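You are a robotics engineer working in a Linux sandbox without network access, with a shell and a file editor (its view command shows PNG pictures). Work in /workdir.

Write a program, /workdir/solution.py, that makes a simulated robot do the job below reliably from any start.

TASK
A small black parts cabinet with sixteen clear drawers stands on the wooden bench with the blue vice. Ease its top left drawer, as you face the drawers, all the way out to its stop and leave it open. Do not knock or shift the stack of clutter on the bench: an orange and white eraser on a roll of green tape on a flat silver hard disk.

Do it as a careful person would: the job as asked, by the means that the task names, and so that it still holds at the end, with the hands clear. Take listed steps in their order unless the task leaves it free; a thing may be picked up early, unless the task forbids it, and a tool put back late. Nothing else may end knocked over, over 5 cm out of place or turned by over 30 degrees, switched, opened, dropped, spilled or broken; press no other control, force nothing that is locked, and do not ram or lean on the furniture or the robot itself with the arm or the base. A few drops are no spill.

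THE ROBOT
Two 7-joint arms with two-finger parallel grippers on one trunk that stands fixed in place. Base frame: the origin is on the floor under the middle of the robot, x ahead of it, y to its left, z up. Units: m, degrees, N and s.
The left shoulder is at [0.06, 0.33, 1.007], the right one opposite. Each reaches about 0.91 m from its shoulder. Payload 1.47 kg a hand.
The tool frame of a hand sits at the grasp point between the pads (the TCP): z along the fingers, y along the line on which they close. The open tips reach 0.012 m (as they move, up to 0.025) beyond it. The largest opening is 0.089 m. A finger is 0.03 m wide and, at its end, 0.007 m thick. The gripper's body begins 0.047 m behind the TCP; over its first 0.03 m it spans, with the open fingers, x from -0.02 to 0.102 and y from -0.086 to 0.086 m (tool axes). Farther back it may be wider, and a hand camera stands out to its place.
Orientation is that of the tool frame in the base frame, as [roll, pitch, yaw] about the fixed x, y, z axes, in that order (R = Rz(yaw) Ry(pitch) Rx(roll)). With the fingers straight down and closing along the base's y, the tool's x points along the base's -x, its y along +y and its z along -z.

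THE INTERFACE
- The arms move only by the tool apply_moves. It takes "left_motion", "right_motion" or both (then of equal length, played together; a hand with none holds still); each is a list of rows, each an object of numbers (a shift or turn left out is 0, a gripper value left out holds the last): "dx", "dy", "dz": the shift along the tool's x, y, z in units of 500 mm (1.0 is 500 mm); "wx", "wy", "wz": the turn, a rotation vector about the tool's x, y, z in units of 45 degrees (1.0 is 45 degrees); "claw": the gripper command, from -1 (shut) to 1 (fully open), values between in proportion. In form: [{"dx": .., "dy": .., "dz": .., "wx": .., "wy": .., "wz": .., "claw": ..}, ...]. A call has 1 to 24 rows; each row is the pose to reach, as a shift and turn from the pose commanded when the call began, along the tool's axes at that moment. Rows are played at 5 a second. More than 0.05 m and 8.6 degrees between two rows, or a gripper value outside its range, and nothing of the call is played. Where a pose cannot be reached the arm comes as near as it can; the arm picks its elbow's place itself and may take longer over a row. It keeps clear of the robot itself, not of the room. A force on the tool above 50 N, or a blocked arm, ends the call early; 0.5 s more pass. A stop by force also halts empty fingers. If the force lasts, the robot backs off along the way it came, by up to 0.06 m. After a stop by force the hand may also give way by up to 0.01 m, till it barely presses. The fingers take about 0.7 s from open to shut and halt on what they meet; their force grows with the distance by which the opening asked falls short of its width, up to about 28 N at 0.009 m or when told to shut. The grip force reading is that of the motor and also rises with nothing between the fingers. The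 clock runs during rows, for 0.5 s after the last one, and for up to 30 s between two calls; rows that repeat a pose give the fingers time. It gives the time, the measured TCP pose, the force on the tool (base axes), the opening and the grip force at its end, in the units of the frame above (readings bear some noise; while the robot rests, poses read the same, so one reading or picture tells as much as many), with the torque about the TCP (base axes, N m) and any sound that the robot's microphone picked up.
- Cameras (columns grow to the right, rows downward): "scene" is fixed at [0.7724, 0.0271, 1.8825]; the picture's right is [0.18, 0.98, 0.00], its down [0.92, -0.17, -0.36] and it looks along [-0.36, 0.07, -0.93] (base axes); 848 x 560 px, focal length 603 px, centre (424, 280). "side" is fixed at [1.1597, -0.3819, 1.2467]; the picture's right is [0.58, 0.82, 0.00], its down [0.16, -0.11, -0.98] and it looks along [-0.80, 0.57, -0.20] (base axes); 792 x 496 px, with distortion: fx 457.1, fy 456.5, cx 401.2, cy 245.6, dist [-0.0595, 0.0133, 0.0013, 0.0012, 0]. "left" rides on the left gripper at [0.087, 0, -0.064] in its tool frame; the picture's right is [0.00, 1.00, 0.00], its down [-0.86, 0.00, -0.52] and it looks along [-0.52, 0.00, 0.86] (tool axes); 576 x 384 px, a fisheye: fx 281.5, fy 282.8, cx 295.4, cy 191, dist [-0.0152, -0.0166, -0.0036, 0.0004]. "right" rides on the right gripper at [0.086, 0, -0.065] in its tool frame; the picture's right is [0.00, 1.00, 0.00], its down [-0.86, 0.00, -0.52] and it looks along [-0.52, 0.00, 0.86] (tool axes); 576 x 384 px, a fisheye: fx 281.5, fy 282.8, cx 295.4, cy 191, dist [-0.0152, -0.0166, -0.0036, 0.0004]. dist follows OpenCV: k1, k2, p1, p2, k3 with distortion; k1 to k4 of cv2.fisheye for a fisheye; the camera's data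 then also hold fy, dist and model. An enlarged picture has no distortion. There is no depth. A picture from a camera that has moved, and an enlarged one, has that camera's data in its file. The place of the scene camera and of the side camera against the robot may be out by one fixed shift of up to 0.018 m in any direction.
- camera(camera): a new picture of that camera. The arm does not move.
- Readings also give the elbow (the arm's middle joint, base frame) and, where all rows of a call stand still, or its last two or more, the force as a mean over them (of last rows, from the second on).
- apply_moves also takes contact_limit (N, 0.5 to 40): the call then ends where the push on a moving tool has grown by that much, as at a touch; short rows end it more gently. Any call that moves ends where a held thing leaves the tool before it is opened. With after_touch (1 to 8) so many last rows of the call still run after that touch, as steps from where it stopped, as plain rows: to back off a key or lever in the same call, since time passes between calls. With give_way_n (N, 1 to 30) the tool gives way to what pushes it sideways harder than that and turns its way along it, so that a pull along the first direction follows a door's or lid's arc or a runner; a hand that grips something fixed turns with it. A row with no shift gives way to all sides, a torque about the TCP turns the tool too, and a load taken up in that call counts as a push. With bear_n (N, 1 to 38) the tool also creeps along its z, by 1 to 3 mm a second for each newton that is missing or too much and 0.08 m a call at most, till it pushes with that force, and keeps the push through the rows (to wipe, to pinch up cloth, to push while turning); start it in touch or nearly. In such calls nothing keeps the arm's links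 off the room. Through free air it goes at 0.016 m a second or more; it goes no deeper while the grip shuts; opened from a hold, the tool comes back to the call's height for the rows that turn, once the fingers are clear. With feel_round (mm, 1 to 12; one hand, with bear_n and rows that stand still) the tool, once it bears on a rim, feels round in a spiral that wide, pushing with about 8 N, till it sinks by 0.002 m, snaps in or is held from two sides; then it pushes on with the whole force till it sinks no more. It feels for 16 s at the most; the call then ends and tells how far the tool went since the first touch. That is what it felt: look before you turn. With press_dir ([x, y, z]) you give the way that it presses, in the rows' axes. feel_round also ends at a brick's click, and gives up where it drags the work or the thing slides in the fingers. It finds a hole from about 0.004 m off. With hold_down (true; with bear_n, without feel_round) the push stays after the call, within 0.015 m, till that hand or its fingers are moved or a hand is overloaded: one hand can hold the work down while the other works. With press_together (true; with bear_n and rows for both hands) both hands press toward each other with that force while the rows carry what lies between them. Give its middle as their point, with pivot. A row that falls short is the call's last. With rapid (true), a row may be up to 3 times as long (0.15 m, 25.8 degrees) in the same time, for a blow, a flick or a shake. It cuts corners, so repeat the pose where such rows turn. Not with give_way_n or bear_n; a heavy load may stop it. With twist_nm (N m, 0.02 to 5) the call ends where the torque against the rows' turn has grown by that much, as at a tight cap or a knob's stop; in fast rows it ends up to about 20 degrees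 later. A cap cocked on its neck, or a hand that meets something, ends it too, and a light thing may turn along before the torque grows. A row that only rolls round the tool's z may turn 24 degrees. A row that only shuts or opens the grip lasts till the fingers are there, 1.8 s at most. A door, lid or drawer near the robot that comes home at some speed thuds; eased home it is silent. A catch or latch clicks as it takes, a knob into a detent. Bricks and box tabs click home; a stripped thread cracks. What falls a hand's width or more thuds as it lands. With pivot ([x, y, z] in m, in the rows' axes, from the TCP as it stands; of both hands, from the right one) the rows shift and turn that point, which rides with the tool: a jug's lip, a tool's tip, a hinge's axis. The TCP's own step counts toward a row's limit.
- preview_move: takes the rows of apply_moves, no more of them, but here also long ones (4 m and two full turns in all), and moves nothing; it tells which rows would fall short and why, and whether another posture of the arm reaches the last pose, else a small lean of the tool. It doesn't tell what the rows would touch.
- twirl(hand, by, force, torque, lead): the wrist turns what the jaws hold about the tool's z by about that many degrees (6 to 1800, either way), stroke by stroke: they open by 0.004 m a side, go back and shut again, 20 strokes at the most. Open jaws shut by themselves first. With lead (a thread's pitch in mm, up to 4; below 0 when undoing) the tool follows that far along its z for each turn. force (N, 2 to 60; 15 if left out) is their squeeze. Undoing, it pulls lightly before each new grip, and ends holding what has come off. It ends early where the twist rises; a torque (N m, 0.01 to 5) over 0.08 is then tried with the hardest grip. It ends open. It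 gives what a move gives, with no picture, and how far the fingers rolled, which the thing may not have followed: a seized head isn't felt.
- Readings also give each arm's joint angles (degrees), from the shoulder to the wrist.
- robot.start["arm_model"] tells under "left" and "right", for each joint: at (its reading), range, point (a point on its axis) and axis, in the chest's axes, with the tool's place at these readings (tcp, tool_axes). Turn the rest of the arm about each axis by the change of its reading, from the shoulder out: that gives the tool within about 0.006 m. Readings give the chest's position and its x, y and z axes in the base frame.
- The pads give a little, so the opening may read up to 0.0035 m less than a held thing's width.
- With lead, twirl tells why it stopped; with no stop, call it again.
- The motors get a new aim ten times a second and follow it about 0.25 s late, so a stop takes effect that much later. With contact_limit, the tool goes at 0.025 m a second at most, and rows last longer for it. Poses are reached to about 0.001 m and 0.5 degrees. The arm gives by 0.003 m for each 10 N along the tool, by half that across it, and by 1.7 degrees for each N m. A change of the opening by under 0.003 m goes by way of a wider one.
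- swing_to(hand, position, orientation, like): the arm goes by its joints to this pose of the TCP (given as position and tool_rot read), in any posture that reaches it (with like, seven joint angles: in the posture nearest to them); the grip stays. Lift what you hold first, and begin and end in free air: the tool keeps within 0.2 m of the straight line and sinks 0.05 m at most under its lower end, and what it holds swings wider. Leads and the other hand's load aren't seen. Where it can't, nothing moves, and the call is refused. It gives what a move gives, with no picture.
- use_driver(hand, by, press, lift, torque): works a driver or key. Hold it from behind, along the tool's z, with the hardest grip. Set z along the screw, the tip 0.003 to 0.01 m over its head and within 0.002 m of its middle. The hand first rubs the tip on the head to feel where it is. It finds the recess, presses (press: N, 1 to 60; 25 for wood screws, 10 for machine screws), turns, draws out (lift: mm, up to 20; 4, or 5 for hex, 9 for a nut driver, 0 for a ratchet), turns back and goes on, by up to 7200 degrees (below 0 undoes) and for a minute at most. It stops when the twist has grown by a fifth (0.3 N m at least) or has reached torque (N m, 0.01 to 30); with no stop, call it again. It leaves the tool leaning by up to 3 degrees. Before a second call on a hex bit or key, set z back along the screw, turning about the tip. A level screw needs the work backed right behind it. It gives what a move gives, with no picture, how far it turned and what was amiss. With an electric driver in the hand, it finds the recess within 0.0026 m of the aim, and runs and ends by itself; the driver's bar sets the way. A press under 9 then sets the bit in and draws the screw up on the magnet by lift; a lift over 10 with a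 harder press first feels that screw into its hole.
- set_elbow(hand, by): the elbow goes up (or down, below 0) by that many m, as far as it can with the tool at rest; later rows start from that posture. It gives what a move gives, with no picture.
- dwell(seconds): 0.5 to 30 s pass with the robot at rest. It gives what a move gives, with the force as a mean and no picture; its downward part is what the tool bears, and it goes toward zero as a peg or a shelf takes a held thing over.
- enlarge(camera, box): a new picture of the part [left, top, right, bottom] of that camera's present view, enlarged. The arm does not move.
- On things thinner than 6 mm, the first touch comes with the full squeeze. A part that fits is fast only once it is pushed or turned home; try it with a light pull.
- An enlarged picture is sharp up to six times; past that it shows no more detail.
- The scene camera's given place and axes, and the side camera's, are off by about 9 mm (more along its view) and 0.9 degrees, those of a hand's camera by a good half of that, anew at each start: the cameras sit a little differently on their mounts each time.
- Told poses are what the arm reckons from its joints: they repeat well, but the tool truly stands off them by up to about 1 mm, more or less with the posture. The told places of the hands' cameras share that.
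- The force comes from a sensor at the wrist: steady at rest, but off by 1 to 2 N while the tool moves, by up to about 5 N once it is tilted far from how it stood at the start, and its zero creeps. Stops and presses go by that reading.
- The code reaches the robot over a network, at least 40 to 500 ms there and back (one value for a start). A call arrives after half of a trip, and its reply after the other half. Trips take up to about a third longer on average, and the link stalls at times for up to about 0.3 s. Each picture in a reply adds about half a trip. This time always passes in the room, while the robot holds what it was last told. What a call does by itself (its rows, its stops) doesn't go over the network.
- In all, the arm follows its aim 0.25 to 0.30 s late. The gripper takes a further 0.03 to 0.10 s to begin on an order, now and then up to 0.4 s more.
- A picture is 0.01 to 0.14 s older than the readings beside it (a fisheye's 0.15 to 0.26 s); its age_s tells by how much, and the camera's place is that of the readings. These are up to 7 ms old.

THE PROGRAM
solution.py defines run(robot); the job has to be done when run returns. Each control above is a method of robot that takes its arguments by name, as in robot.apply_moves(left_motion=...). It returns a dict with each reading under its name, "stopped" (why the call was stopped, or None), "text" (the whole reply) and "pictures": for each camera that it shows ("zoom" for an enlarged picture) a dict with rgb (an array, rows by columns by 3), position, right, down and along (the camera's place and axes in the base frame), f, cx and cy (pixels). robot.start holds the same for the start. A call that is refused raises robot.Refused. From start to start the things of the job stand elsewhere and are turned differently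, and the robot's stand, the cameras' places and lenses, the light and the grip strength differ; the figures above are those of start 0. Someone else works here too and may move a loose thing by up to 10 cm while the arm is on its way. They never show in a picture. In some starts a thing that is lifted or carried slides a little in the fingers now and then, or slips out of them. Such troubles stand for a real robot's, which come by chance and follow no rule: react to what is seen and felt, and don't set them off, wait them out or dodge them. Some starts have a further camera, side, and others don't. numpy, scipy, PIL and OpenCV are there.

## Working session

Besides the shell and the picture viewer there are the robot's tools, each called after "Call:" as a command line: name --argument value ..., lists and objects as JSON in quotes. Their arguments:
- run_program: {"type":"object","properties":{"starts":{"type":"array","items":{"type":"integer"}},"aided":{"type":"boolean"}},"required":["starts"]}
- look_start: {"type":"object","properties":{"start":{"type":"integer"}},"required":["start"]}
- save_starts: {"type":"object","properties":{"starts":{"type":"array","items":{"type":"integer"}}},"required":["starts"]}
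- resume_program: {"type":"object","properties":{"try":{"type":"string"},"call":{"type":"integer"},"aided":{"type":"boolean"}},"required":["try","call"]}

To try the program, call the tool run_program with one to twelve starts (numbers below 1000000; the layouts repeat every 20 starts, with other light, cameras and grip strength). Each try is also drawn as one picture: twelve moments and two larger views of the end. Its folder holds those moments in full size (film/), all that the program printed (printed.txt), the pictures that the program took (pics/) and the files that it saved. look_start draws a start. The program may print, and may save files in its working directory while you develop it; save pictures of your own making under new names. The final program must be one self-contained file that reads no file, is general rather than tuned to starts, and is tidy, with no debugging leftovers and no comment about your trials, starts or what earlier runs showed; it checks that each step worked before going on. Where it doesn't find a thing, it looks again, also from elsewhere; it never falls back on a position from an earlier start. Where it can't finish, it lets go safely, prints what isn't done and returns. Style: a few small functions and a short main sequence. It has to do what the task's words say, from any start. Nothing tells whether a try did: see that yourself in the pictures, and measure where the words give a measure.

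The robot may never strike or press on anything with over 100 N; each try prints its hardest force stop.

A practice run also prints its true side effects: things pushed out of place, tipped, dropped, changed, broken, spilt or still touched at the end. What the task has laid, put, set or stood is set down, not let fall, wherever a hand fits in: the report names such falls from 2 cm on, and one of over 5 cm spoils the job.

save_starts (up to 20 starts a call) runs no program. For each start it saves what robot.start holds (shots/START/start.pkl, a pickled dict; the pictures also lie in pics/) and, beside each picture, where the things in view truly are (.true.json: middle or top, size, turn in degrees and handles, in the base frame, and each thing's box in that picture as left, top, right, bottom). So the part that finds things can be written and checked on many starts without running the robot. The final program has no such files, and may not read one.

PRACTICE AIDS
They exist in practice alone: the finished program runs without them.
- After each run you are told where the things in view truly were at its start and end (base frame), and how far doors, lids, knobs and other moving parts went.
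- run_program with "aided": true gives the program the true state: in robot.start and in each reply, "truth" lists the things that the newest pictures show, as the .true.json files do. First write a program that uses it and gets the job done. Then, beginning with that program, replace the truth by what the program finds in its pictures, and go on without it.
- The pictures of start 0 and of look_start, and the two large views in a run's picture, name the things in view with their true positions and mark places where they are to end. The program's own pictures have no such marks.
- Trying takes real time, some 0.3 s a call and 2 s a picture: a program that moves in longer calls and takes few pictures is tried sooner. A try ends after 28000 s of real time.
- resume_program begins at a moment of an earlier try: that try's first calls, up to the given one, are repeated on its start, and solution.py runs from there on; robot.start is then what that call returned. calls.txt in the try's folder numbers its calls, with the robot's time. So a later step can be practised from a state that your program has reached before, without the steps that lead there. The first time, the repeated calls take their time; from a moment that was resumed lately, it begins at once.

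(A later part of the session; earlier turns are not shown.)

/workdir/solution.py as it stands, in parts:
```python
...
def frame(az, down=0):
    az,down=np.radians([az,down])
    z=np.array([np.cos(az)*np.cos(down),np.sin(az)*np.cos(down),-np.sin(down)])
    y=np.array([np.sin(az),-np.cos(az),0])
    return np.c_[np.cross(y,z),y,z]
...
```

```bash
cd /workdir; cat > dev/main.py <<'E'
"""Ease the top left drawer of the sixteen-drawer parts cabinet out to its stop.

The hand cameras find the grid of light drawer fronts in the black frame. The nearer hand touches
the top left front, pinches the pull tab in its middle by the ends and draws until it feels the stop.
Hands and arms stay level with the top row or higher, well above the things on the bench.
"""
from collections import namedtuple

import cv2
import numpy as np
from scipy.optimize import least_squares
from scipy.spatial.transform import Rotation

UP = np.array([0.0, 0.0, 1.0])
GRID = 4                # drawers in a row and in a column
FULL_OPENING = 0.089    # m
REACH_OPENING = 0.078   # m, the tips pass the tab's ends and land on the drawer front
PINCH_OPENING = 0.046   # m, narrower than the tab
TIP_LENGTH = 0.018      # m, from the TCP to the tips at REACH_OPENING
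TIP_GAP = 0.006         # m, room for the tips, which advance as they close
STANDOFF = 0.23         # m, from the cabinet, clear of the open drawer
TILT = 5                # degrees that the fingers point down
TOUCH_FORCE = 3         # N
PULL_FORCE = 4          # N
MAX_PULL_FORCE = 12     # N
ATTEMPTS = 4

View = namedtuple("View", "position axes heading cells rays")
Cabinet = namedtuple("Cabinet", "front heading pitch")  # front: middle of the top left drawer's front


class StepFailed(Exception):
    """A step did not have the result that the next one needs."""


def level_axes(heading):
    """Rows: right, down and ahead for someone who faces that heading."""
    c, s = np.cos(np.radians(heading)), np.sin(np.radians(heading))
    return np.array([[s, -c, 0], [0, 0, -1], [c, s, 0]])


def bearing(vector):
    return np.degrees(np.arctan2(vector[1], vector[0]))


def facing(heading, roll=0):
    """Tool orientation with the fingers along the heading and the camera on top."""
    right, down, ahead = level_axes(heading)
    level = Rotation.from_matrix(np.c_[-down, right, ahead])
    return level * Rotation.from_euler("YZ", [-TILT, roll], degrees=True)


class Hand:
    """One arm and its latest readings."""

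    def __init__(self, robot, side):
        self.robot, self.side, self.state = robot, side, robot.start
        self.inward = 1 if side == "right" else -1
        self.shoulder = np.add(robot.start["chest position"], robot.start["arm_model"][side]["point"][0])

    def read(self, name):
        return np.array(self.state[f"{self.side}_{name}"])

    def rotation(self):
        return Rotation.from_euler("xyz", self.read("tool_rot"), degrees=True)

    def play(self, rows, **options):
        self.state = self.robot.apply_moves(**{f"{self.side}_motion": rows}, **options)

    def shift(self, offset, turn=(0, 0, 0), step=0.02, **options):
        """Move straight by an offset in base axes, with a turn (rotation vector) in tool axes."""
        count = int(np.clip(np.ceil(max(np.linalg.norm(offset) / step, np.linalg.norm(turn) / 6)), 1, 24))
        whole = np.r_[self.rotation().inv().apply(offset) / 0.5, np.divide(turn, 45)]
        self.play([dict(zip(("dx", "dy", "dz", "wx", "wy", "wz"), (whole * (i + 1) / count).tolist()))
                   for i in range(count)], **options)

    def move(self, position, rotation, **options):
        """Move straight to a pose and tell whether the tool got there."""
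        turn = (self.rotation().inv() * rotation).as_rotvec(degrees=True)
        self.shift(position - self.read("position"), turn, **options)
        return np.linalg.norm(position - self.read("position")) < 0.004

    def swing(self, position, heading):
        """Go through free air to a level pose, with the elbow and the wrist held high."""
        reach = bearing(position - self.shoulder)
        bend = 1 if self.inward * (heading - reach) > -5 else -1
        self.state = self.robot.swing_to(
            hand=self.side, position=position.tolist(),
            orientation=facing(heading).as_euler("xyz", degrees=True).tolist(),
            like=[float(self.inward * reach), 0, 0, 110, 130 * bend, 50, -130 * bend])
        if self.state["stopped"]:
            raise StepFailed(f"the {self.side} arm was stopped on its way")

    def grip(self, opening, **options):
        self.play([{"claw": 2 * opening / FULL_OPENING - 1}] * 6, **options)

    def holds_tab(self):
        return PINCH_OPENING + 0.003 < self.read("gripper_width") < REACH_OPENING - 0.008

    def steady_force(self):
        self.state = self.robot.dwell(seconds=0.8)
        return self.read("mean force")

    def picture(self):
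        self.state = self.robot.dwell(seconds=0.5)
        return self.robot.camera(camera=self.side)["pictures"][self.side]


def camera_axes(picture):
    return np.array([picture["right"], picture["down"], picture["along"]])


def pixel_rays(picture, pixels):
    """Lines of sight of pixels, in base axes."""
    matrix = np.array([[picture["f"], 0, picture["cx"]],
                       [0, picture.get("fy", picture["f"]), picture["cy"]], [0, 0, 1]])
    lens = cv2.fisheye if picture.get("model") == "fisheye" else cv2
    flat = lens.undistortPoints(np.array(pixels, float).reshape(-1, 1, 2), matrix,
                                np.array(picture.get("dist", np.zeros(4)), float))[:, 0]
    return np.c_[flat, np.ones(len(flat))] @ camera_axes(picture)


def flatten(rays, heading):
    """Where rays meet an upright plane one unit ahead, as (right, down)."""
    local = rays @ level_axes(heading).T
    return local[:, :2] / np.maximum(local[:, 2:], 1e-3)


def centroid(outline):
    moments = cv2.moments(outline.astype(np.float32))
    return np.array([moments["m10"], moments["m01"]]) / moments["m00"]


def grey(picture):
    return cv2.GaussianBlur(picture["rgb"].astype(np.float32).mean(axis=2), (0, 0), 0.6)


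def light_panes(picture):
    """Outlines of the light four-cornered patches that have a dark border all round."""
    image = cv2.resize(grey(picture), None, fx=2, fy=2, interpolation=cv2.INTER_CUBIC)
    found = []
    for level in np.geomspace(12, 220, 60):
        for outline in cv2.findContours(np.uint8(image > level), cv2.RETR_LIST, cv2.CHAIN_APPROX_SIMPLE)[0]:
            area = -cv2.contourArea(outline, oriented=True)
            if 250 < area < image.size / 16:
                hull = cv2.convexHull(outline)
                corners = cv2.approxPolyDP(hull, 0.04 * cv2.arcLength(hull, True), True)
                if len(corners) == 4 and area > 0.9 * cv2.contourArea(hull):
                    found.append((centroid(hull), np.sqrt(area), hull[:, 0] / 2 - 0.25))
    panes = []
    while found:
        middle, size, _ = found[0]
        same = [np.linalg.norm(other[0] - middle) < 0.2 * size and other[1] > 0.75 * size for other in found]
        group = [other for other, alike in zip(found, same) if alike]
        found = [other for other, alike in zip(found, same) if not alike]
        panes.append(group[len(group) // 2][2])
    return panes


def best_lattice(spots):
    """The even GRID x GRID lattice between two of the spots that the most spots sit on.

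    Gives its score, the occupied cells (column, row) and the spots on them.
    """
    cells = np.indices((GRID, GRID)).reshape(2, -1).T
    one, other = (spots[i] for i in np.triu_indices(len(spots), 1))
    pitch = np.abs(one - other) / (GRID - 1) + 1e-9
    places = (spots - np.minimum(one, other)[:, None]) / pitch[:, None]
    misses = np.linalg.norm(places[:, None] - cells[:, None], axis=3)
    fits = np.maximum(1 - (misses.min(axis=2) / 0.15) ** 2, 0)
    best = fits.sum(axis=1).argmax()
    seen = fits[best] > 0
    return fits[best].sum(), cells[seen], misses[best].argmin(axis=1)[seen]


def see_grid(picture):
    """The drawer fronts in a picture, or None."""
    panes = light_panes(picture)
    if len(panes) < 12:
        return None
    middles = pixel_rays(picture, [centroid(pane) for pane in panes])
    headings = bearing(picture["along"]) + np.arange(-80, 81, 2)
    (score, cells, used), heading = max(((best_lattice(flatten(middles, h)), h) for h in headings),
                                        key=lambda match: match[0][0])
    if score < 11:
        return None
    spots = [centroid(flatten(pixel_rays(picture, panes[i]), heading)) for i in used]
    rays = np.c_[spots, np.ones(len(spots))] @ level_axes(heading)
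    return View(picture["position"], camera_axes(picture), heading, cells, unit(rays))


def unit(vectors):
    return vectors / np.linalg.norm(vectors, axis=-1, keepdims=True)


def fit_cabinet(views):
    """Triangulate the grid, and the camera's small mounting error, from views of one hand camera."""
    def misses(x):
        front, heading, pitch, mount_shift, mount_turn = x[:3], x[3], x[4:6], x[6:9], x[9:]
        parts = [mount_shift / 0.004, mount_turn / 0.007]
        for view in views:
            middles = front + (view.cells * pitch) @ level_axes(heading)[:2]
            rays = view.rays + np.cross(mount_turn @ view.axes, view.rays)
            parts.append((unit(middles - view.position - mount_shift @ view.axes) - rays).ravel() / 0.003)
        return np.concatenate(parts)

    guess = np.r_[views[0].position + 0.5 * views[0].rays[0], views[0].heading, 0.1, 0.1, np.zeros(6)]
    fit = least_squares(misses, guess, loss="soft_l1", x_scale="jac")
    cabinet = Cabinet(fit.x[:3], fit.x[3], fit.x[4:6])
    drawer_sized = np.all((0.05 < cabinet.pitch) & (cabinet.pitch < 0.15))
    return cabinet if drawer_sized and np.sqrt(np.mean(fit.fun ** 2)) < 2 else None


def lookout(hand, inward):
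    """A place high over the bench, with the arm turned that many degrees toward the other one."""
    return hand.shoulder + 0.42 * level_axes(hand.inward * inward)[2] + 0.28 * UP


def find_cabinet(hands):
    """Look round with one hand after the other until two views agree on the cabinet."""
    for hand in hands:
        views = []
        for inward, gaze in ((30, 35), (10, 30), (-10, 20), (10, 70), (-10, 60), (10, -20), (-20, -30)):
            try:
                hand.swing(lookout(hand, inward), hand.inward * gaze)
            except hand.robot.Refused:
                continue
            view = see_grid(hand.picture())
            if view:
                views.append(view)
                cabinet = len(views) > 1 and fit_cabinet(views[-2:])
                if cabinet:
                    return cabinet
    raise StepFailed("the cabinet was not found")


def before_drawer(cabinet, distance, right=0.0, up=0.0):
    return cabinet.front + np.array([right, -up, -distance]) @ level_axes(cabinet.heading)


def bring_hand(hands, cabinet):
    """Set the nearer hand before the drawer, with the other one out of its way."""
    hands = sorted(hands, key=lambda hand: np.linalg.norm(cabinet.front - hand.shoulder))
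    for hand, other in (hands, hands[::-1]):
        try:
            other.swing(lookout(other, -20), 0)
            hand.swing(before_drawer(cabinet, STANDOFF, up=0.08), cabinet.heading - 20)
            return hand
        except hand.robot.Refused:
            continue
    raise StepFailed("neither hand can get before the drawer")


def look_closely(hand, cabinet):
    """Measure the cabinet from nearby; rolling the hand shows how its camera is mounted."""
    views = []
    for right, up, turn, roll in ((0, 0.08, -20, 0), (0.07, 0.03, -20, -35), (-0.06, 0.02, -25, 35), (0, 0, -10, 0),
                                  (0.05, 0.06, -25, 20), (-0.04, 0.05, -20, -20), (0.03, 0, -15, 0)):
        hand.move(before_drawer(cabinet, STANDOFF, right, up), facing(cabinet.heading + turn, roll))
        view = see_grid(hand.picture())
        if view:
            views.append(view)
            measured = len(views) >= 4 and fit_cabinet(views)
            if measured:
                return measured
    raise StepFailed("the drawers could not be measured from nearby")


def touch_front(hand, cabinet):
    """Bring the tips onto the drawer front on both sides of the tab; this eases an open drawer home."""
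    ahead = level_axes(cabinet.heading)[2]
    hand.grip(REACH_OPENING)
    for _ in range(3):
        if hand.move(before_drawer(cabinet, TIP_LENGTH + 0.025), facing(cabinet.heading), contact_limit=2 * TOUCH_FORCE):
            break
    else:
        raise StepFailed("the way to the drawer is blocked")
    for _ in range(3):
        gap = (cabinet.front - hand.read("position")) @ ahead - TIP_LENGTH
        hand.shift((gap + 0.012) * ahead, step=0.002, contact_limit=TOUCH_FORCE)
        if hand.state["stopped"] and resists(hand, ahead, TOUCH_FORCE):
            break
    else:
        raise StepFailed("the drawer front was not felt")
    if (cabinet.front - hand.read("position")) @ ahead > TIP_LENGTH + 0.009:
        raise StepFailed("the fingers met something before the drawer front")


def resists(hand, direction, force):
    """Load the arm's own spring along the direction and tell whether that force builds up."""
    stretch = 0.0006 * force * direction
    hand.shift(stretch)
    loaded = hand.steady_force()
    hand.shift(-stretch)
    return (hand.steady_force() - loaded) @ direction > 0.7 * force


def pinch_tab(hand, cabinet):
    hand.shift(-TIP_GAP * level_axes(cabinet.heading)[2])
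    hand.grip(PINCH_OPENING, give_way_n=3)
    if not hand.holds_tab():
        raise StepFailed("the fingers missed the pull tab")


def draw_out(hand, cabinet):
    """Pull slowly until the drawer holds fast at its stop, and give the distance that it ran."""
    out = -level_axes(cabinet.heading)[2]
    start, force, travel = hand.read("position"), PULL_FORCE, 0
    for _ in range(20):
        hand.shift(0.048 * out, step=0.002, contact_limit=force, give_way_n=2)
        travel = (hand.read("position") - start) @ out
        held_fast = hand.state["stopped"] and resists(hand, out, force)
        if not hand.holds_tab():
            raise StepFailed("the pull tab slipped out of the fingers")
        if held_fast and travel > cabinet.pitch[0]:
            return travel
        if held_fast:
            force += PULL_FORCE
        if force > MAX_PULL_FORCE or travel > STANDOFF - 0.06:
            break
    raise StepFailed(f"the drawer ran {travel:.3f} m without coming to its stop")


def let_go(hand, cabinet):
    """Open the fingers and back straight away from the drawer."""
    hand.grip(REACH_OPENING)
    hand.move(before_drawer(cabinet, STANDOFF), facing(cabinet.heading), step=0.01)


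def run(robot):
    hands = [Hand(robot, "right"), Hand(robot, "left")]
    cabinet = find_cabinet(hands)
    hand = bring_hand(hands, cabinet)
    cabinet = look_closely(hand, cabinet)
    let_go(hand, cabinet)
    shut = hand.picture()
    try:
        touch_front(hand, cabinet)
        pinch_tab(hand, cabinet)
        print("travel", draw_out(hand, cabinet))
    except StepFailed as e:
        print("FAILED", e)
    let_go(hand, cabinet)
    hand.picture()
E
cat > dev/log.py <<'E'


# ---- development logging ----
import pickle as _pickle, time as _time
_A=np.array([[-1,-1,0],[1,-1,0],[0,0,2**.5]])/2**.5
_H0=np.array([.698,.154,1.143])
_LOG=[]
def _p(*a): _LOG.append(' '.join(map(str,a)))
class _Spy:
    def __init__(s,r): s._r=r; s.start=r.start; s.Refused=r.Refused; s.pics=[]
    def __getattr__(s,n):
        def call(**kw):
            try: o=getattr(s._r,n)(**kw)
            except s.Refused as e:
                _p(n,'REFUSED',e); raise
            if n=='camera': s.pics.append((kw['camera'],o['pictures'][kw['camera']])); return o
            if n=='preview_move': _p(n,o['text']); return o
            h=kw.get('hand') or ('left' if 'left_motion' in kw else 'right' if 'right_motion' in kw else s.__dict__.get('h','left')); s.h=h
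            extra=[l[:150] for l in o['text'].split('\n') if not l.startswith(('left_','right_','chest','t:','right joints','left joints'))]
            with np.printoptions(suppress=True):
                _p(o['t'],n[:5],h[0],np.round(_A@(o[h+'_position']-_H0)*1000,1),np.round((facing(45).inv()*Rotation.from_euler('xyz',o[h+'_tool_rot'],degrees=True)).as_rotvec(degrees=True),1),'F',np.round(_A@o.get(h+'_mean force',o[h+'_wrist_force']),1),o[h+'_gripper_width'],o[h+'_gripper_force'],np.round(o[h+'_joint angles']).astype(int) if n!='dwell' else '',*extra)
            return o
        return call
_see,_fit,_run,_lsq=see_grid,fit_cabinet,run,least_squares
def see_grid(p):
    t=_time.process_time(); v=_see(p); _p('  grid',v and (len(v.cells),round(v.heading)),round(_time.process_time()-t,2),'s'); return v
def least_squares(*a,**k):
    r=_lsq(*a,**k); x=r.x
    _p('  FIT out/right/up',np.round(_A@(x[:3]-_H0)*1000,1),'head',round(x[3],2),'pitch',np.round(x[4:6]*1000,1),'mount',np.round(x[6:9]*1000,1),np.round(np.degrees(x[9:]),2),'rms',round(float(np.sqrt(np.mean(r.fun**2))),2))
    return r
def run(robot):
    spy=_Spy(robot)
    try: _run(spy)
    finally:
        _pickle.dump(spy.pics,open('out.pkl','wb')); open('log.txt','w').write('\n'.join(_LOG)+'\n')
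E
cat > dev/t2.py <<'E'
import sys,pickle,time; sys.path.insert(0,'dev')
from main import *
for r in ['002_start0','003_start0','004_start1']:
    V=[]
    for o in pickle.load(open(f'runs/{r}/out.pkl','rb')):
        if 'right' in o['pictures']:
            p=o['pictures']['right']; t=time.time(); m=see_grid(p)
            print(r,len(light_panes(p)),m and (len(m.cells),round(m.heading)),round(time.time()-t,2))
            if m: V.append(m)
    print(fit_cabinet(V[:2]),fit_cabinet(V))
E
python3 dev/t2.py; cat dev/main.py dev/log.py > solution.py
```

```text
002_start0 27 (16, 46) 0.94
002_start0 22 (15, 45) 0.39
002_start0 21 None 0.34
002_start0 23 None 0.33
002_start0 16 None 0.27
002_start0 20 None 0.31
Cabinet(front=array([0.70431149, 0.1648618 , 1.13720573]), heading=np.float64(45.06394569700602), pitch=array([0.09660632, 0.0734081 ])) Cabinet(front=array([0.70431149, 0.1648618 , 1.13720573]), heading=np.float64(45.06394569700602), pitch=array([0.09660632, 0.0734081 ]))
003_start0 27 (16, 46) 0.58
003_start0 27 (16, 45) 0.61
003_start0 21 None 0.32
003_start0 18 None 0.29
003_start0 21 None 0.3
003_start0 24 None 0.34
003_start0 24 None 0.37
Cabinet(front=array([0.70038476, 0.16416651, 1.13991081]), heading=np.float64(45.12212798376427), pitch=array([0.09612048, 0.07276432])) Cabinet(front=array([0.70038476, 0.16416651, 1.13991081]), heading=np.float64(45.12212798376427), pitch=array([0.09612048, 0.07276432]))
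004_start1 22 (16, 45) 0.39
004_start1 26 (16, 44) 0.42
004_start1 27 (16, 44) 0.48
004_start1 28 (16, 45) 0.7
004_start1 22 (16, 45) 0.37
004_start1 25 (16, 45) 0.44
Cabinet(front=array([0.7060815 , 0.16637645, 1.13845111]), heading=np.float64(45.17656437398033), pitch=array([0.09721339, 0.07418576])) Cabinet(front=array([0.70920663, 0.1631302 , 1.14027091]), heading=np.float64(44.69654191384184), pitch=array([0.09665317, 0.07381609]))
```

Call:
run_program --starts '[2]'

```text
start 2: the program ran to its end; ended at 85 s after 45 calls; force stops 0; side effects: cabinet drawer13 was not taken as far as it goes; picture: runs/005_start2/film.png
truly, at the start (base frame, m): top left parts cabinet drawer middle [0.756, 0.212, 1.128], slid to 0.0 (shut 0.0, open 0.125); laptop hard disk middle [0.576, -0.202, 0.883], turned 45.0 degrees; insulating tape middle [0.576, -0.201, 0.896], turned 45.0 degrees; eraser middle [0.579, -0.204, 0.912], turned 45.0 degrees; vice jaw middle [0.392, -0.145, 0.95], slid to -0.0 (shut 0.0, open 0.08); vice screw bar middle [0.339, -0.198, 0.926], turned to -0.0 degrees (shut 0.0, open 200.0)
truly, at the end (base frame, m): top left parts cabinet drawer middle [0.756, 0.212, 1.128], slid to -0.0 (shut 0.0, open 0.125); laptop hard disk middle [0.576, -0.202, 0.883], turned 45.0 degrees; insulating tape middle [0.576, -0.201, 0.896], turned 45.0 degrees; eraser middle [0.579, -0.204, 0.912], turned 45.0 degrees; vice jaw middle [0.392, -0.145, 0.95], slid to -0.0 (shut 0.0, open 0.08); memory module middle [0.733, 0.189, 1.039], turned 133.0 degrees; usb stick middle [0.757, 0.213, 1.115], turned 45.0 degrees; memory module middle [0.801, 0.12, 1.039], turned 134.0 degrees; second left parts cabinet drawer middle [0.756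, 0.212, 1.055], slid to 0.0 (shut 0.0, open 0.125); top second parts cabinet drawer middle [0.825, 0.144, 1.128], slid to 0.0 (shut 0.0, open 0.125); block battery middle [0.826, 0.145, 1.135], turned 49.0 degrees; spare wireless card middle [0.74, 0.196, 0.966], turned 135.0 degrees; second second parts cabinet drawer middle [0.825, 0.144, 1.055], slid to 0.0 (shut 0.0, open 0.125); third left parts cabinet drawer middle [0.756, 0.212, 0.982], slid to 0.0 (shut 0.0, open 0.125); memory module middle [0.775, 0.231, 1.039], turned 132.0 degrees; aa battery middle [0.873, 0.091, 1.118], turned 45.0 degrees
truly, parts that move: top left parts cabinet drawer slides from 0 (shut) to 125 (open) mm: 0 at the start, 0 to 0 on the way, -0 at the end; vice jaw slides from 0 (shut) to 80 (open) mm: -0 at the start, -0 to -0 on the way, -0 at the end; vice screw bar turns from 0 (shut) to 200 (open) degrees: -0 at the start, -0 to -0 on the way, -0 at the end; top second parts cabinet drawer slides from 0 (shut) to 125 (open) mm: 0 at the start, 0 to 0 on the way, 0 at the end; second left parts cabinet drawer slides from 0 (shut) to 125 (open) mm: 0 at the start, 0 to 0 on the way, 0 at the end; second second parts cabinet drawer slides from 0 (shut) to 125 (open) mm: 0 at the start, 0 to 0 on the way, 0 at the end; top third parts cabinet drawer slides from 0 (shut) to 125 (open) mm: 0 at the start, 0 to 0 on the way, 0 at the end; third left parts cabinet drawer slides from 0 (shut) to 125 (open) mm: 0 at the start, 0 to 0 on the way, 0 at the end
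FAILED the drawer front was not felt
```

```bash
cd /workdir; d=$(ls -d runs/* | tail -1); cat $d/log.txt
```

```text
5.5 swing r [388.2  -0.3 144. ] [-10.1   0.1   0.9] F [-0.4  0.2  0.2] 0.0889 0.0 [  3 -39  -1 137 -88 -32  84]
6.8 dwell r [387.7  -0.4 144.2] [-10.1   0.1   0.9] F [-0.2  0.   0.1] 0.0889 0.0 
  grid (16, 45) 0.36 s
11.9 swing r [448.9 132.2 143.8] [-15.   -0.    1.3] F [0.  0.3 0.5] 0.0889 0.1 [  5 -48   0 141  84  25 -86]
13.2 dwell r [449.1 132.2 143.8] [-15.   -0.    1.3] F [-0.2  0.3  0.1] 0.0889 0.1 
  grid (16, 44) 0.32 s
  FIT out/right/up [ 1.4 -8.6  8.5] head 45.08 pitch [95.1 72.2] mount [ 0.5  0.1 -0.1] [-0.07  0.03 -0.36] rms 0.18
15.8 swing r [616.1 272.  144.2] [-44.6   0.    3.9] F [0.3 0.3 0.7] 0.0889 0.0 [-34 -48   4 140  88  31 -87]
21.6 swing l [231.1  -8.6  88.8] [-19.9  -0.    1.6] F [-0.1  0.1 -0.2] 0.0889 0.1 [ 51   5   9 101 -87  84 106]
22.6 apply l [231.9  -7.8  88.6] [-19.9  -0.    1.7] F [-0.2  0.1  0. ] 0.0889 0.1 [ 51   5   9 101 -87  84 106]
23.9 dwell l [231.9  -7.8  88.5] [-19.9  -0.    1.7] F [-0.2 -0.1 -0.1] 0.0889 0.1 
  grid (16, 45) 0.66 s
27.2 apply l [230.7  61.8  37.5] [-19.1  -6.  -32.7] F [-0.4  0.1 -0.1] 0.0889 0.1 [ 46  20  14  89 -92  85 143]
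28.4 dwell l [230.7  61.5  38. ] [-19.1  -6.  -32.6] F [-0.1  0.1 -0.1] 0.0889 0.1 
  grid (16, 45) 0.5 s
32.6 apply l [231.8 -68.7  27.9] [-23.9   7.4  36.4] F [-0.4 -0.1 -0.2] 0.0889 0.0 [ 45  -8  15 123 -88  78  81]
33.9 dwell l [232.  -68.2  28.2] [-24.    7.5  36.4] F [-0.2  0.1 -0.3] 0.0889 0.1 
  grid (16, 44) 0.24 s
36.8 apply l [231.9  -7.9   8.6] [-10.    0.1   0.7] F [-0.5 -0.2  0. ] 0.0889 0.0 [ 47  17  17  98 -86  97 115]
38.1 dwell l [231.7  -8.1   7.8] [-10.    0.1   0.8] F [-0.3 -0.1 -0.2] 0.0889 0.1 
  grid (16, 45) 0.24 s
  FIT out/right/up [-12.6   1.3  -3.6] head 44.75 pitch [96.3 73. ] mount [2.3 1.2 1.5] [-0.34 -0.04 -0.52] rms 0.34
41.0 apply l [231.8  -8.1   7.8] [-10.    0.1   0.9] F [-0.2 -0.1 -0.1] 0.078 0.0 [ 47  17  17  98 -86  97 115]
42.4 apply l [217.6   0.6  -2.7] [-0.2 -0.1 -0.1] F [-0.4 -0.1  0. ] 0.078 0.1 [ 49  27  15  85 -85 106 114]
43.8 dwell l [217.3   0.5  -2.8] [-0.2 -0.1 -0. ] F [-0.2 -0.1  0.1] 0.078 0.1 
46.2 apply l [217.3   0.5  -2.9] [-0.3 -0.1 -0. ] F [-0.2 -0.1  0.1] 0.078 0.1 [ 49  27  15  86 -85 106 114]
54.5 apply l [31.   0.4 -3.1] [-0.2 -0.1  0. ] F [-0.3 -0.  -0.3] 0.078 0.1 [ 33  23   7  90 -90  84 113]
58.2 apply l [ 8.2  1.  -3.5] [-0.1  0.   0. ] F [ 0.4 -0.1 -0.3] 0.078 0.1 [ 32  24   6  89 -91  82 113] stopped in row 14 (left hand): the force on the tool changed by as much as was asked; the commanded pose now lies on the row's line, as far along as t
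59.2 apply l [ 8.1  0.8 -3.5] [-0.2  0.   0. ] F [ 2.2 -0.1 -0.5] 0.0784 0.8 [ 32  24   6  90 -91  82 113]
60.8 dwell l [ 8.1  0.8 -3.5] [-0.1  0.   0. ] F [ 2.4  0.  -0.3] 0.0784 0.9 
61.8 apply l [ 8.2  0.7 -3.5] [-0.1  0.   0. ] F [ 0.7  0.  -0.2] 0.078 0.3 [ 32  24   6  90 -91  82 113]
63.4 dwell l [ 8.2  0.7 -3.5] [-0.2 -0.1  0. ] F [ 0.6 -0.2 -0.2] 0.078 0.4 
64.8 apply l [ 8.3  0.8 -3.5] [-0.2  0.   0. ] F [ 0.7  0.  -0.2] 0.078 0.4 [ 32  24   6  90 -91  82 113] stopped in row 3 (left hand): the force on the tool changed by as much as was asked; the commanded pose now lies on the row's line, as far along as th
65.8 apply l [ 8.1  0.8 -3.5] [-0.1  0.   0. ] F [ 2.3  0.4 -0.2] 0.078 0.7 [ 32  24   6  90 -91  82 113]
67.5 dwell l [ 8.1  0.7 -3.5] [-0.1  0.   0. ] F [ 2.3  0.4 -0.3] 0.078 0.4 
68.5 apply l [ 8.2  0.7 -3.5] [-0.1  0.   0. ] F [ 0.8  0.6 -0.2] 0.078 0.2 [ 32  24   6  90 -91  82 113]
70.0 dwell l [ 8.2  0.7 -3.5] [-0.1 -0.1  0. ] F [ 0.5  0.2 -0.2] 0.078 0.4 
71.4 apply l [ 8.2  0.8 -3.5] [-0.1  0.   0. ] F [ 0.8 -0.1 -0.1] 0.078 0.1 [ 32  24   6  90 -91  82 113] stopped in row 3 (left hand): the force on the tool changed by as much as was asked; the commanded pose now lies on the row's line, as far along as th
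72.4 apply l [ 8.1  0.8 -3.5] [-0.1  0.   0. ] F [ 2.3  0.4 -0.2] 0.078 0.6 [ 32  24   6  90 -91  82 113]
74.0 dwell l [ 8.1  0.8 -3.5] [-0.1  0.   0. ] F [ 2.3  0.2 -0.2] 0.078 1.0 
75.0 apply l [ 8.2  0.7 -3.5] [-0.1  0.   0. ] F [ 0.8  0.3 -0.3] 0.078 0.7 [ 32  24   6  90 -91  82 113]
76.6 dwell l [ 8.3  0.8 -3.5] [-0.1 -0.1  0. ] F [ 0.6  0.  -0.2] 0.078 0.5 
78.6 apply l [ 8.3  0.8 -3.5] [-0.2 -0.1  0. ] F [ 0.4 -0.2 -0.2] 0.078 0.4 [ 32  24   6  90 -91  82 113]
83.6 apply l [217.4  -0.1  -4.5] [-0.3 -0.1 -0. ] F [-0.5  0.1  0.1] 0.078 0.0 [ 49  26  14  86 -84 106 114]
84.9 dwell l [217.1  -0.3  -4.4] [-0.3 -0.1 -0. ] F [-0.3 -0.1 -0. ] 0.078 0.1 
```

```bash
cd /workdir; cat > dev/exp.py <<'E'

def run(robot):
    hands = [Hand(robot, "right"), Hand(robot, "left")]
    cabinet = find_cabinet(hands)
    hand = bring_hand(hands, cabinet)
    cabinet = look_closely(hand, cabinet)
    let_go(hand, cabinet)
    hand.picture()
    ahead = level_axes(cabinet.heading)[2]
    hand.move(before_drawer(cabinet, TIP_LENGTH + 0.025), facing(cabinet.heading))
    hand.shift(0.037 * ahead, step=0.002, contact_limit=3)
    p=hand.read("position")
    hand.steady_force()
    for i in range(4):
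        hand.shift(0.001*ahead); f=hand.steady_force()
        if abs(f@ahead)>6: break
    hand.shift(-0.001*(i+1)*ahead); hand.steady_force()
    _p('pinch')
    pinch_tab(hand,cabinet); hand.steady_force()
    robot.enlarge(camera=hand.side,box=[170,150,420,350])
    for i in range(4):
        hand.shift(-0.048 * ahead, step=0.002, contact_limit=4, give_way_n=2)
        st=hand.state['stopped']; hand.steady_force()
        if st: break
    for i in range(6):
        hand.shift(-0.001*ahead); f=hand.steady_force()
        if abs(f@ahead)>7: break
    hand.shift(0.001*(i+1)*ahead); hand.steady_force()
    let_go(hand,cabinet)
    hand.picture()
E
cat dev/main.py dev/exp.py dev/log.py > solution.py
```

```text
(no output)
```

Call:
run_program --starts '[3]' --aided true

```text
start 3: the program crashed; ended at 67 s after 41 calls; force stops 0; side effects: cabinet drawer13 is still touched; cabinet drawer13 was not taken as far as it goes; picture: runs/006_start3/film.png
truly, at the start (base frame, m): top left parts cabinet drawer middle [0.756, 0.212, 1.128], slid to 0.0 (shut 0.0, open 0.125); laptop hard disk middle [0.626, -0.046, 0.883], turned 45.0 degrees; insulating tape middle [0.625, -0.046, 0.896], turned 45.0 degrees; eraser middle [0.628, -0.049, 0.912], turned 45.0 degrees; vice jaw middle [0.392, -0.145, 0.95], slid to -0.0 (shut 0.0, open 0.08); vice screw bar middle [0.339, -0.198, 0.926], turned to -0.0 degrees (shut 0.0, open 200.0)
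truly, at the end (base frame, m): top left parts cabinet drawer middle [0.756, 0.212, 1.128], slid to 0.0003 (shut 0.0, open 0.125); laptop hard disk middle [0.626, -0.046, 0.883], turned 45.0 degrees; insulating tape middle [0.625, -0.046, 0.896], turned 45.0 degrees; eraser middle [0.628, -0.049, 0.912], turned 45.0 degrees; usb stick middle [0.757, 0.213, 1.115], turned 45.0 degrees; memory module middle [0.733, 0.189, 1.039], turned 133.0 degrees; second left parts cabinet drawer middle [0.756, 0.212, 1.055], slid to 0.0 (shut 0.0, open 0.125); top second parts cabinet drawer middle [0.825, 0.144, 1.128], slid to 0.0 (shut 0.0, open 0.125); block battery middle [0.826, 0.145, 1.135], turned 49.0 degrees; memory module middle [0.801, 0.12, 1.039], turned 134.0 degrees; memory module middle [0.775, 0.231, 1.039], turned 132.0 degrees; second second parts cabinet drawer middle [0.825, 0.144, 1.055], slid to 0.0 (shut 0.0, open 0.125); third left parts cabinet drawer middle [0.756, 0.212, 0.982], slid to 0.0 (shut 0.0, open 0.125); memory module middle [0.844, 0.162, 1.039], turned 136.0 degrees; spare wireless card middle [0.74, 0.196, 0.966], turned 135.0 degrees; aa battery middle [0.873, 0.091, 1.118], turned 45.0 degrees
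truly, parts that move: top left parts cabinet drawer slides from 0 (shut) to 125 (open) mm: 0 at the start, 0 to 0.3 on the way, 0.3 at the end; vice jaw slides from 0 (shut) to 80 (open) mm: -0 at the start, -0 to -0 on the way, -0 at the end; vice screw bar turns from 0 (shut) to 200 (open) degrees: -0 at the start, -0 to -0 on the way, -0 at the end; top second parts cabinet drawer slides from 0 (shut) to 125 (open) mm: 0 at the start, 0 to 0 on the way, 0 at the end; second left parts cabinet drawer slides from 0 (shut) to 125 (open) mm: 0 at the start, 0 to 0 on the way, 0 at the end; second second parts cabinet drawer slides from 0 (shut) to 125 (open) mm: 0 at the start, 0 to 0 on the way, 0 at the end; top third parts cabinet drawer slides from 0 (shut) to 125 (open) mm: 0 at the start, 0 to 0 on the way, 0 at the end; third left parts cabinet drawer slides from 0 (shut) to 125 (open) mm: 0 at the start, 0 to 0 on the way, 0 at the end
Traceback (most recent call last):
  File "solution.py", line 407, in run
    try: _run(spy)
         ~~~~^^^^^
  File "solution.py", line 364, in run
    robot.enlarge(camera=hand.side,box=[170,150,420,350])
    ~~~~~~~~~~~~~^^^^^^^^^^^^^^^^^^^^^^^^^^^^^^^^^^^^^^^^
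  File "solution.py", line 395, in call
    _p(o['t'],n[:5],h[0],np.round(_A@(o[h+'_position']-_H0)*1000,1),np.round((facing(45).inv()*Rotation.from_euler('xyz',o[h+'_tool_rot'],degrees=True)).as_rotvec(degrees=True),1),'F',np.round(_A@o.get(h+'_mean force',o[h+'_wrist_force']),1),o[h+'_gripper_width'],o[h+'_gripper_force'],np.round(o[h+'_joint angles']).astype(int) if n!='dwell' else '',*extra)
       ~^^^^^
KeyError: 't'
```

```bash
cd /workdir; d=$(ls -d runs/* | tail -1); grep FIT $d/log.txt; tail -n +22 $d/log.txt
```

```text
  FIT out/right/up [-2.5 -5.3  6.9] head 45.17 pitch [95.9 72.8] mount [ 0.3  0.  -0.1] [-0.13 -0.44  0.39] rms 0.23
  FIT out/right/up [-13.2  -0.3  -3.9] head 44.72 pitch [96.3 73.2] mount [ 1.1 -1.9  2. ] [ 0.17 -0.19 -0.03] rms 0.31
  FIT out/right/up [-13.2  -0.3  -3.9] head 44.72 pitch [96.3 73.2] mount [ 1.1 -1.9  2. ] [ 0.17 -0.19 -0.03] rms 0.31
39.4 apply l [227.8  -4.9   6.3] [-9.7 -0.2  0.8] F [-1.4 -3.  -1.8] 0.078 0.1 [ 47  17  16  97 -86  97 115]
40.5 apply l [216.7  -1.8  -3.6] [-0.3 -0.3  0.1] F [-1.3 -3.  -2.2] 0.078 0.1 [ 49  26  15  86 -84 106 114]
41.7 dwell l [216.6  -1.6  -3.9] [-0.3 -0.3  0.1] F [-1.5 -2.7 -2.1] 0.078 0.0 
44.8 apply l [30.1  0.3 -2.7] [-0.2  0.2 -0.1] F [-1.3 -2.4 -2.1] 0.078 0.0 [ 34  23   7  90 -90  84 113]
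48.2 apply l [ 8.6  0.4 -3.1] [-0.2  0.2 -0.2] F [-0.4 -2.8 -2.1] 0.078 0.1 [ 32  24   6  90 -91  82 113] stopped in row 14 (left hand): the force on the tool changed by as much as was asked; the commanded pose now lies on the row's line, as far along as t
49.7 dwell l [ 8.7  0.5 -3.1] [-0.2  0.2 -0.1] F [-0.8 -2.9 -2.1] 0.078 0.2 
50.6 apply l [ 8.6  0.4 -3.1] [-0.2  0.2 -0.2] F [ 1.1 -3.3 -2.5] 0.0785 1.3 [ 32  24   6  90 -91  82 113]
52.1 dwell l [ 8.5  0.4 -3.1] [-0.1  0.2 -0.2] F [ 1.3 -3.2 -2.4] 0.0785 1.3 
53.1 apply l [ 8.5  0.4 -3.1] [-0.1  0.2 -0.2] F [ 1.5 -3.3 -3.4] 0.0785 1.3 [ 32  24   6  90 -91  82 113]
54.5 dwell l [ 8.4  0.5 -3.1] [-0.   0.1 -0.2] F [ 1.5 -3.3 -3.5] 0.0785 1.8 
55.5 apply l [ 8.3  0.6 -3.1] [-0.1  0.2 -0.2] F [ 3.3 -4.  -2.4] 0.0788 2.0 [ 32  24   6  89 -91  82 113]
57.0 dwell l [ 8.3  0.6 -3.1] [-0.   0.2 -0.2] F [ 3.3 -4.  -2.4] 0.0788 2.4 
58.0 apply l [ 8.2  0.6 -3.1] [-0.   0.2 -0.2] F [ 3.9 -3.2 -2.2] 0.0788 2.6 [ 32  24   6  90 -91  82 113]
59.5 dwell l [ 8.2  0.6 -3.1] [-0.   0.2 -0.2] F [ 3.9 -3.3 -2.3] 0.0788 1.6 
60.5 apply l [ 8.6  0.5 -2.2] [-0.1  0.2 -0.2] F [-0.1 -2.6 -2.3] 0.078 0.5 [ 32  24   6  90 -91  82 113]
62.0 dwell l [ 8.6  0.4 -2.4] [-0.1  0.2 -0.1] F [-0.6 -2.5 -1.8] 0.078 0.2 
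pinch
62.9 apply l [14.7  0.4 -2.8] [-0.3  0.2 -0.1] F [-1.6 -2.6 -2.2] 0.078 0.1 [ 32  24   6  90 -91  82 113]
65.3 apply l [14.6 -0.8 -3. ] [-0.8  1.8  0.2] F [-1.3 -1.9 -1.8] 0.0556 26.2 [ 33  23   6  92 -92  83 114]
66.7 dwell l [14.5 -0.9 -2.9] [-1.   1.8  0.2] F [-1.5 -1.9 -1.6] 0.0559 26.7 
```

```bash
cd /workdir; sed -i "s/if n=='preview_move'/if n in('preview_move','enlarge')/; s/_p(n,o\['text'\])/_p(n,o['text'][:150])/; s/l\[:150\]/l[:75]/" dev/log.py
python3 - <<'E'
s=open('dev/main.py').read()
a=s.index('def touch_front'); b=s.index('def let_go')
s=s[:a]+'''def touch_front(hand, cabinet):
    """Bring the tips onto the drawer front on both sides of the tab; this eases an open drawer home."""
    ahead = level_axes(cabinet.heading)[2]
    hand.grip(REACH_OPENING)
    near = before_drawer(cabinet, TIP_LENGTH + 0.03)
    if not any(hand.move(near, facing(cabinet.heading), contact_limit=TOUCH_FORCE) for _ in range(4)):
        raise StepFailed("the way to the drawer is blocked")
    if not hand.feel(ahead, 0.045, TOUCH_FORCE):
        raise StepFailed("the drawer front was not felt")
    if (cabinet.front - hand.read("position")) @ ahead > TIP_LENGTH + 0.012:
        raise StepFailed("the fingers met something before the drawer front")


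def pinch_tab(hand, cabinet):
    hand.shift(-TIP_GAP * level_axes(cabinet.heading)[2])
    hand.grip(PINCH_OPENING)
    hand.robot.enlarge(camera=hand.side,box=[170,150,420,350])
    if not hand.holds_tab():
        raise StepFailed("the fingers missed the pull tab")


def draw_out(hand, cabinet):
    """Pull slowly until the drawer holds fast at its stop, and give the distance that it ran."""
    out, start, travel = -level_axes(cabinet.heading)[2], hand.read("position"), 0
    for force in PULL_FORCES:
        held_fast = hand.feel(out, MAX_TRAVEL - travel, force)
        travel = (hand.read("position") - start) @ out
        if not hand.holds_tab():
            raise StepFailed("the pull tab slipped out of the fingers")
        if held_fast and travel > cabinet.pitch[0]:
            return travel
    raise StepFailed(f"the drawer ran {travel:.3f} m without coming to its stop")


'''+s[b:]
a=s.index('    def steady_force'); b=s.index('    def picture')
s=s[:a]+'''    def feel(self, direction, distance, force):
        """Creep along a direction; tell whether something held the tool fast within that distance."""
        goal = self.read("position") + distance * direction
        for _ in range(12):
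            self.shift(min(distance, 0.048) * direction, step=0.002, contact_limit=force)
            before, distance = distance, (goal - self.read("position")) @ direction
            if distance < 0.002:
                break
            if self.state["stopped"] and before - distance < 0.001:
                return True
        return False

'''+s[b:]
s=s.replace('''TOUCH_FORCE = 3         # N
PULL_FORCE = 4          # N
MAX_PULL_FORCE = 12     # N
''','''MAX_TRAVEL = 0.17       # m, more than the cabinet is deep
TOUCH_FORCE = 4         # N
PULL_FORCES = 5, 8, 12  # N
''')
open('dev/main.py','w').write(s)
E
cat dev/main.py dev/log.py > solution.py
```

```text
(no output)
```

Call:
run_program --starts '[3,4,8]'

```text
start 3: the program ran to its end; ended at 83 s after 39 calls; force stops 0; side effects: none; picture: runs/007_start3/film.png
truly, at the start (base frame, m): top left parts cabinet drawer middle [0.756, 0.212, 1.128], slid to 0.0 (shut 0.0, open 0.125); laptop hard disk middle [0.626, -0.046, 0.883], turned 45.0 degrees; insulating tape middle [0.625, -0.046, 0.896], turned 45.0 degrees; eraser middle [0.628, -0.049, 0.912], turned 45.0 degrees; vice jaw middle [0.392, -0.145, 0.95], slid to -0.0 (shut 0.0, open 0.08); vice screw bar middle [0.339, -0.198, 0.926], turned to -0.0 degrees (shut 0.0, open 200.0)
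truly, at the end (base frame, m): top left parts cabinet drawer middle [0.668, 0.124, 1.128], slid to 0.1248 (shut 0.0, open 0.125); laptop hard disk middle [0.626, -0.046, 0.883], turned 45.0 degrees; insulating tape middle [0.625, -0.046, 0.896], turned 45.0 degrees; eraser middle [0.628, -0.049, 0.912], turned 45.0 degrees; usb stick middle [0.669, 0.125, 1.115], turned 45.0 degrees; vice jaw middle [0.392, -0.145, 0.95], slid to -0.0 (shut 0.0, open 0.08); memory module middle [0.733, 0.189, 1.039], turned 133.0 degrees; memory module middle [0.801, 0.12, 1.039], turned 134.0 degrees; second left parts cabinet drawer middle [0.756, 0.212, 1.055], slid to 0.0 (shut 0.0, open 0.125); top second parts cabinet drawer middle [0.825, 0.144, 1.128], slid to 0.0 (shut 0.0, open 0.125); block battery middle [0.826, 0.145, 1.135], turned 49.0 degrees; spare wireless card middle [0.74, 0.196, 0.966], turned 135.0 degrees; second second parts cabinet drawer middle [0.825, 0.144, 1.055], slid to 0.0 (shut 0.0, open 0.125); third left parts cabinet drawer middle [0.756, 0.212, 0.982], slid to 0.0 (shut 0.0, open 0.125); memory module middle [0.775, 0.231, 1.039], turned 132.0 degrees; aa battery middle [0.873, 0.091, 1.118], turned 45.0 degrees
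truly, parts that move: top left parts cabinet drawer slides from 0 (shut) to 125 (open) mm: 0 at the start, 0 to 124.8 on the way, 124.8 at the end; vice jaw slides from 0 (shut) to 80 (open) mm: -0 at the start, -0 to -0 on the way, -0 at the end; vice screw bar turns from 0 (shut) to 200 (open) degrees: -0 at the start, -0 to -0 on the way, -0 at the end; top second parts cabinet drawer slides from 0 (shut) to 125 (open) mm: 0 at the start, 0 to 0 on the way, 0 at the end; second left parts cabinet drawer slides from 0 (shut) to 125 (open) mm: 0 at the start, 0 to 0 on the way, 0 at the end; second second parts cabinet drawer slides from 0 (shut) to 125 (open) mm: 0 at the start, 0 to 0 on the way, 0 at the end; top third parts cabinet drawer slides from 0 (shut) to 125 (open) mm: 0 at the start, 0 to 0 on the way, 0 at the end; third left parts cabinet drawer slides from 0 (shut) to 125 (open) mm: 0 at the start, 0 to 0 on the way, 0 at the end
travel 0.1247323724279729

start 4: the program ran to its end; ended at 107 s after 46 calls; force stops 0; side effects: none; picture: runs/007_start4/film.png
truly, at the start (base frame, m): top left parts cabinet drawer middle [0.756, 0.212, 1.128], slid to 0.0 (shut 0.0, open 0.125); laptop hard disk middle [0.728, -0.149, 0.883], turned 45.0 degrees; insulating tape middle [0.728, -0.148, 0.896], turned 45.0 degrees; eraser middle [0.731, -0.151, 0.912], turned 45.0 degrees; vice jaw middle [0.392, -0.145, 0.95], slid to -0.0 (shut 0.0, open 0.08); vice screw bar middle [0.339, -0.198, 0.926], turned to -0.0 degrees (shut 0.0, open 200.0)
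truly, at the end (base frame, m): top left parts cabinet drawer middle [0.668, 0.124, 1.128], slid to 0.1248 (shut 0.0, open 0.125); laptop hard disk middle [0.728, -0.149, 0.883], turned 45.0 degrees; insulating tape middle [0.728, -0.148, 0.896], turned 45.0 degrees; eraser middle [0.731, -0.151, 0.912], turned 45.0 degrees; usb stick middle [0.669, 0.125, 1.115], turned 45.0 degrees; vice jaw middle [0.392, -0.145, 0.95], slid to -0.0 (shut 0.0, open 0.08); memory module middle [0.733, 0.189, 1.039], turned 133.0 degrees; memory module middle [0.801, 0.12, 1.039], turned 134.0 degrees; second left parts cabinet drawer middle [0.756, 0.212, 1.055], slid to 0.0 (shut 0.0, open 0.125); top second parts cabinet drawer middle [0.825, 0.144, 1.128], slid to 0.0 (shut 0.0, open 0.125); block battery middle [0.826, 0.145, 1.135], turned 49.0 degrees; spare wireless card middle [0.74, 0.196, 0.966], turned 135.0 degrees; second second parts cabinet drawer middle [0.825, 0.144, 1.055], slid to 0.0 (shut 0.0, open 0.125); third left parts cabinet drawer middle [0.756, 0.212, 0.982], slid to 0.0 (shut 0.0, open 0.125); memory module middle [0.775, 0.231, 1.039], turned 132.0 degrees; aa battery middle [0.873, 0.091, 1.118], turned 45.0 degrees
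truly, parts that move: top left parts cabinet drawer slides from 0 (shut) to 125 (open) mm: 0 at the start, 0 to 124.8 on the way, 124.8 at the end; vice jaw slides from 0 (shut) to 80 (open) mm: -0 at the start, -0 to -0 on the way, -0 at the end; vice screw bar turns from 0 (shut) to 200 (open) degrees: -0 at the start, -0 to -0 on the way, -0 at the end; top second parts cabinet drawer slides from 0 (shut) to 125 (open) mm: 0 at the start, 0 to 0 on the way, 0 at the end; second left parts cabinet drawer slides from 0 (shut) to 125 (open) mm: 0 at the start, 0 to 0 on the way, 0 at the end; second second parts cabinet drawer slides from 0 (shut) to 125 (open) mm: 0 at the start, 0 to 0 on the way, 0 at the end; top third parts cabinet drawer slides from 0 (shut) to 125 (open) mm: 0 at the start, 0 to 0 on the way, 0 at the end; third left parts cabinet drawer slides from 0 (shut) to 125 (open) mm: 0 at the start, 0 to 0 on the way, 0 at the end
travel 0.12437931096826842

start 8: the program ran to its end; ended at 112 s after 47 calls; force stops 0; side effects: none; picture: runs/007_start8/film.png
truly, at the start (base frame, m): top left parts cabinet drawer middle [0.756, 0.212, 1.128], slid to 0.0 (shut 0.0, open 0.125); laptop hard disk middle [0.652, -0.072, 0.883], turned 45.0 degrees; insulating tape middle [0.651, -0.072, 0.896], turned 45.0 degrees; eraser middle [0.655, -0.075, 0.912], turned 45.0 degrees; vice jaw middle [0.392, -0.145, 0.95], slid to -0.0 (shut 0.0, open 0.08); vice screw bar middle [0.339, -0.198, 0.926], turned to -0.0 degrees (shut 0.0, open 200.0); usb stick middle [0.757, 0.213, 1.115], turned 45.0 degrees
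truly, at the end (base frame, m): top left parts cabinet drawer middle [0.669, 0.125, 1.128], slid to 0.124 (shut 0.0, open 0.125); laptop hard disk middle [0.652, -0.072, 0.883], turned 45.0 degrees; insulating tape middle [0.651, -0.072, 0.896], turned 45.0 degrees; eraser middle [0.655, -0.075, 0.912], turned 45.0 degrees; usb stick middle [0.67, 0.126, 1.115], turned 45.0 degrees; memory module middle [0.733, 0.189, 1.039], turned 133.0 degrees; vice jaw middle [0.392, -0.145, 0.95], slid to -0.0 (shut 0.0, open 0.08); memory module middle [0.801, 0.12, 1.039], turned 134.0 degrees; second left parts cabinet drawer middle [0.756, 0.212, 1.055], slid to 0.0 (shut 0.0, open 0.125); top second parts cabinet drawer middle [0.825, 0.144, 1.128], slid to 0.0 (shut 0.0, open 0.125); block battery middle [0.826, 0.145, 1.135], turned 49.0 degrees; spare wireless card middle [0.74, 0.196, 0.966], turned 135.0 degrees; second second parts cabinet drawer middle [0.825, 0.144, 1.055], slid to 0.0 (shut 0.0, open 0.125); third left parts cabinet drawer middle [0.756, 0.212, 0.982], slid to 0.0 (shut 0.0, open 0.125); memory module middle [0.775, 0.231, 1.039], turned 132.0 degrees; aa battery middle [0.873, 0.091, 1.118], turned 45.0 degrees
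truly, parts that move: top left parts cabinet drawer slides from 0 (shut) to 125 (open) mm: 0 at the start, 0 to 124.8 on the way, 124 at the end; vice jaw slides from 0 (shut) to 80 (open) mm: -0 at the start, -0 to -0 on the way, -0 at the end; vice screw bar turns from 0 (shut) to 200 (open) degrees: -0 at the start, -0 to -0 on the way, -0 at the end; top second parts cabinet drawer slides from 0 (shut) to 125 (open) mm: 0 at the start, 0 to 0 on the way, 0 at the end; second left parts cabinet drawer slides from 0 (shut) to 125 (open) mm: 0 at the start, 0 to 0 on the way, 0 at the end; second second parts cabinet drawer slides from 0 (shut) to 125 (open) mm: 0 at the start, 0 to 0 on the way, 0 at the end; top third parts cabinet drawer slides from 0 (shut) to 125 (open) mm: 0 at the start, 0 to 0 on the way, 0 at the end; third left parts cabinet drawer slides from 0 (shut) to 125 (open) mm: 0 at the start, 0 to 0 on the way, 0 at the end
travel 0.1245895875508656
```

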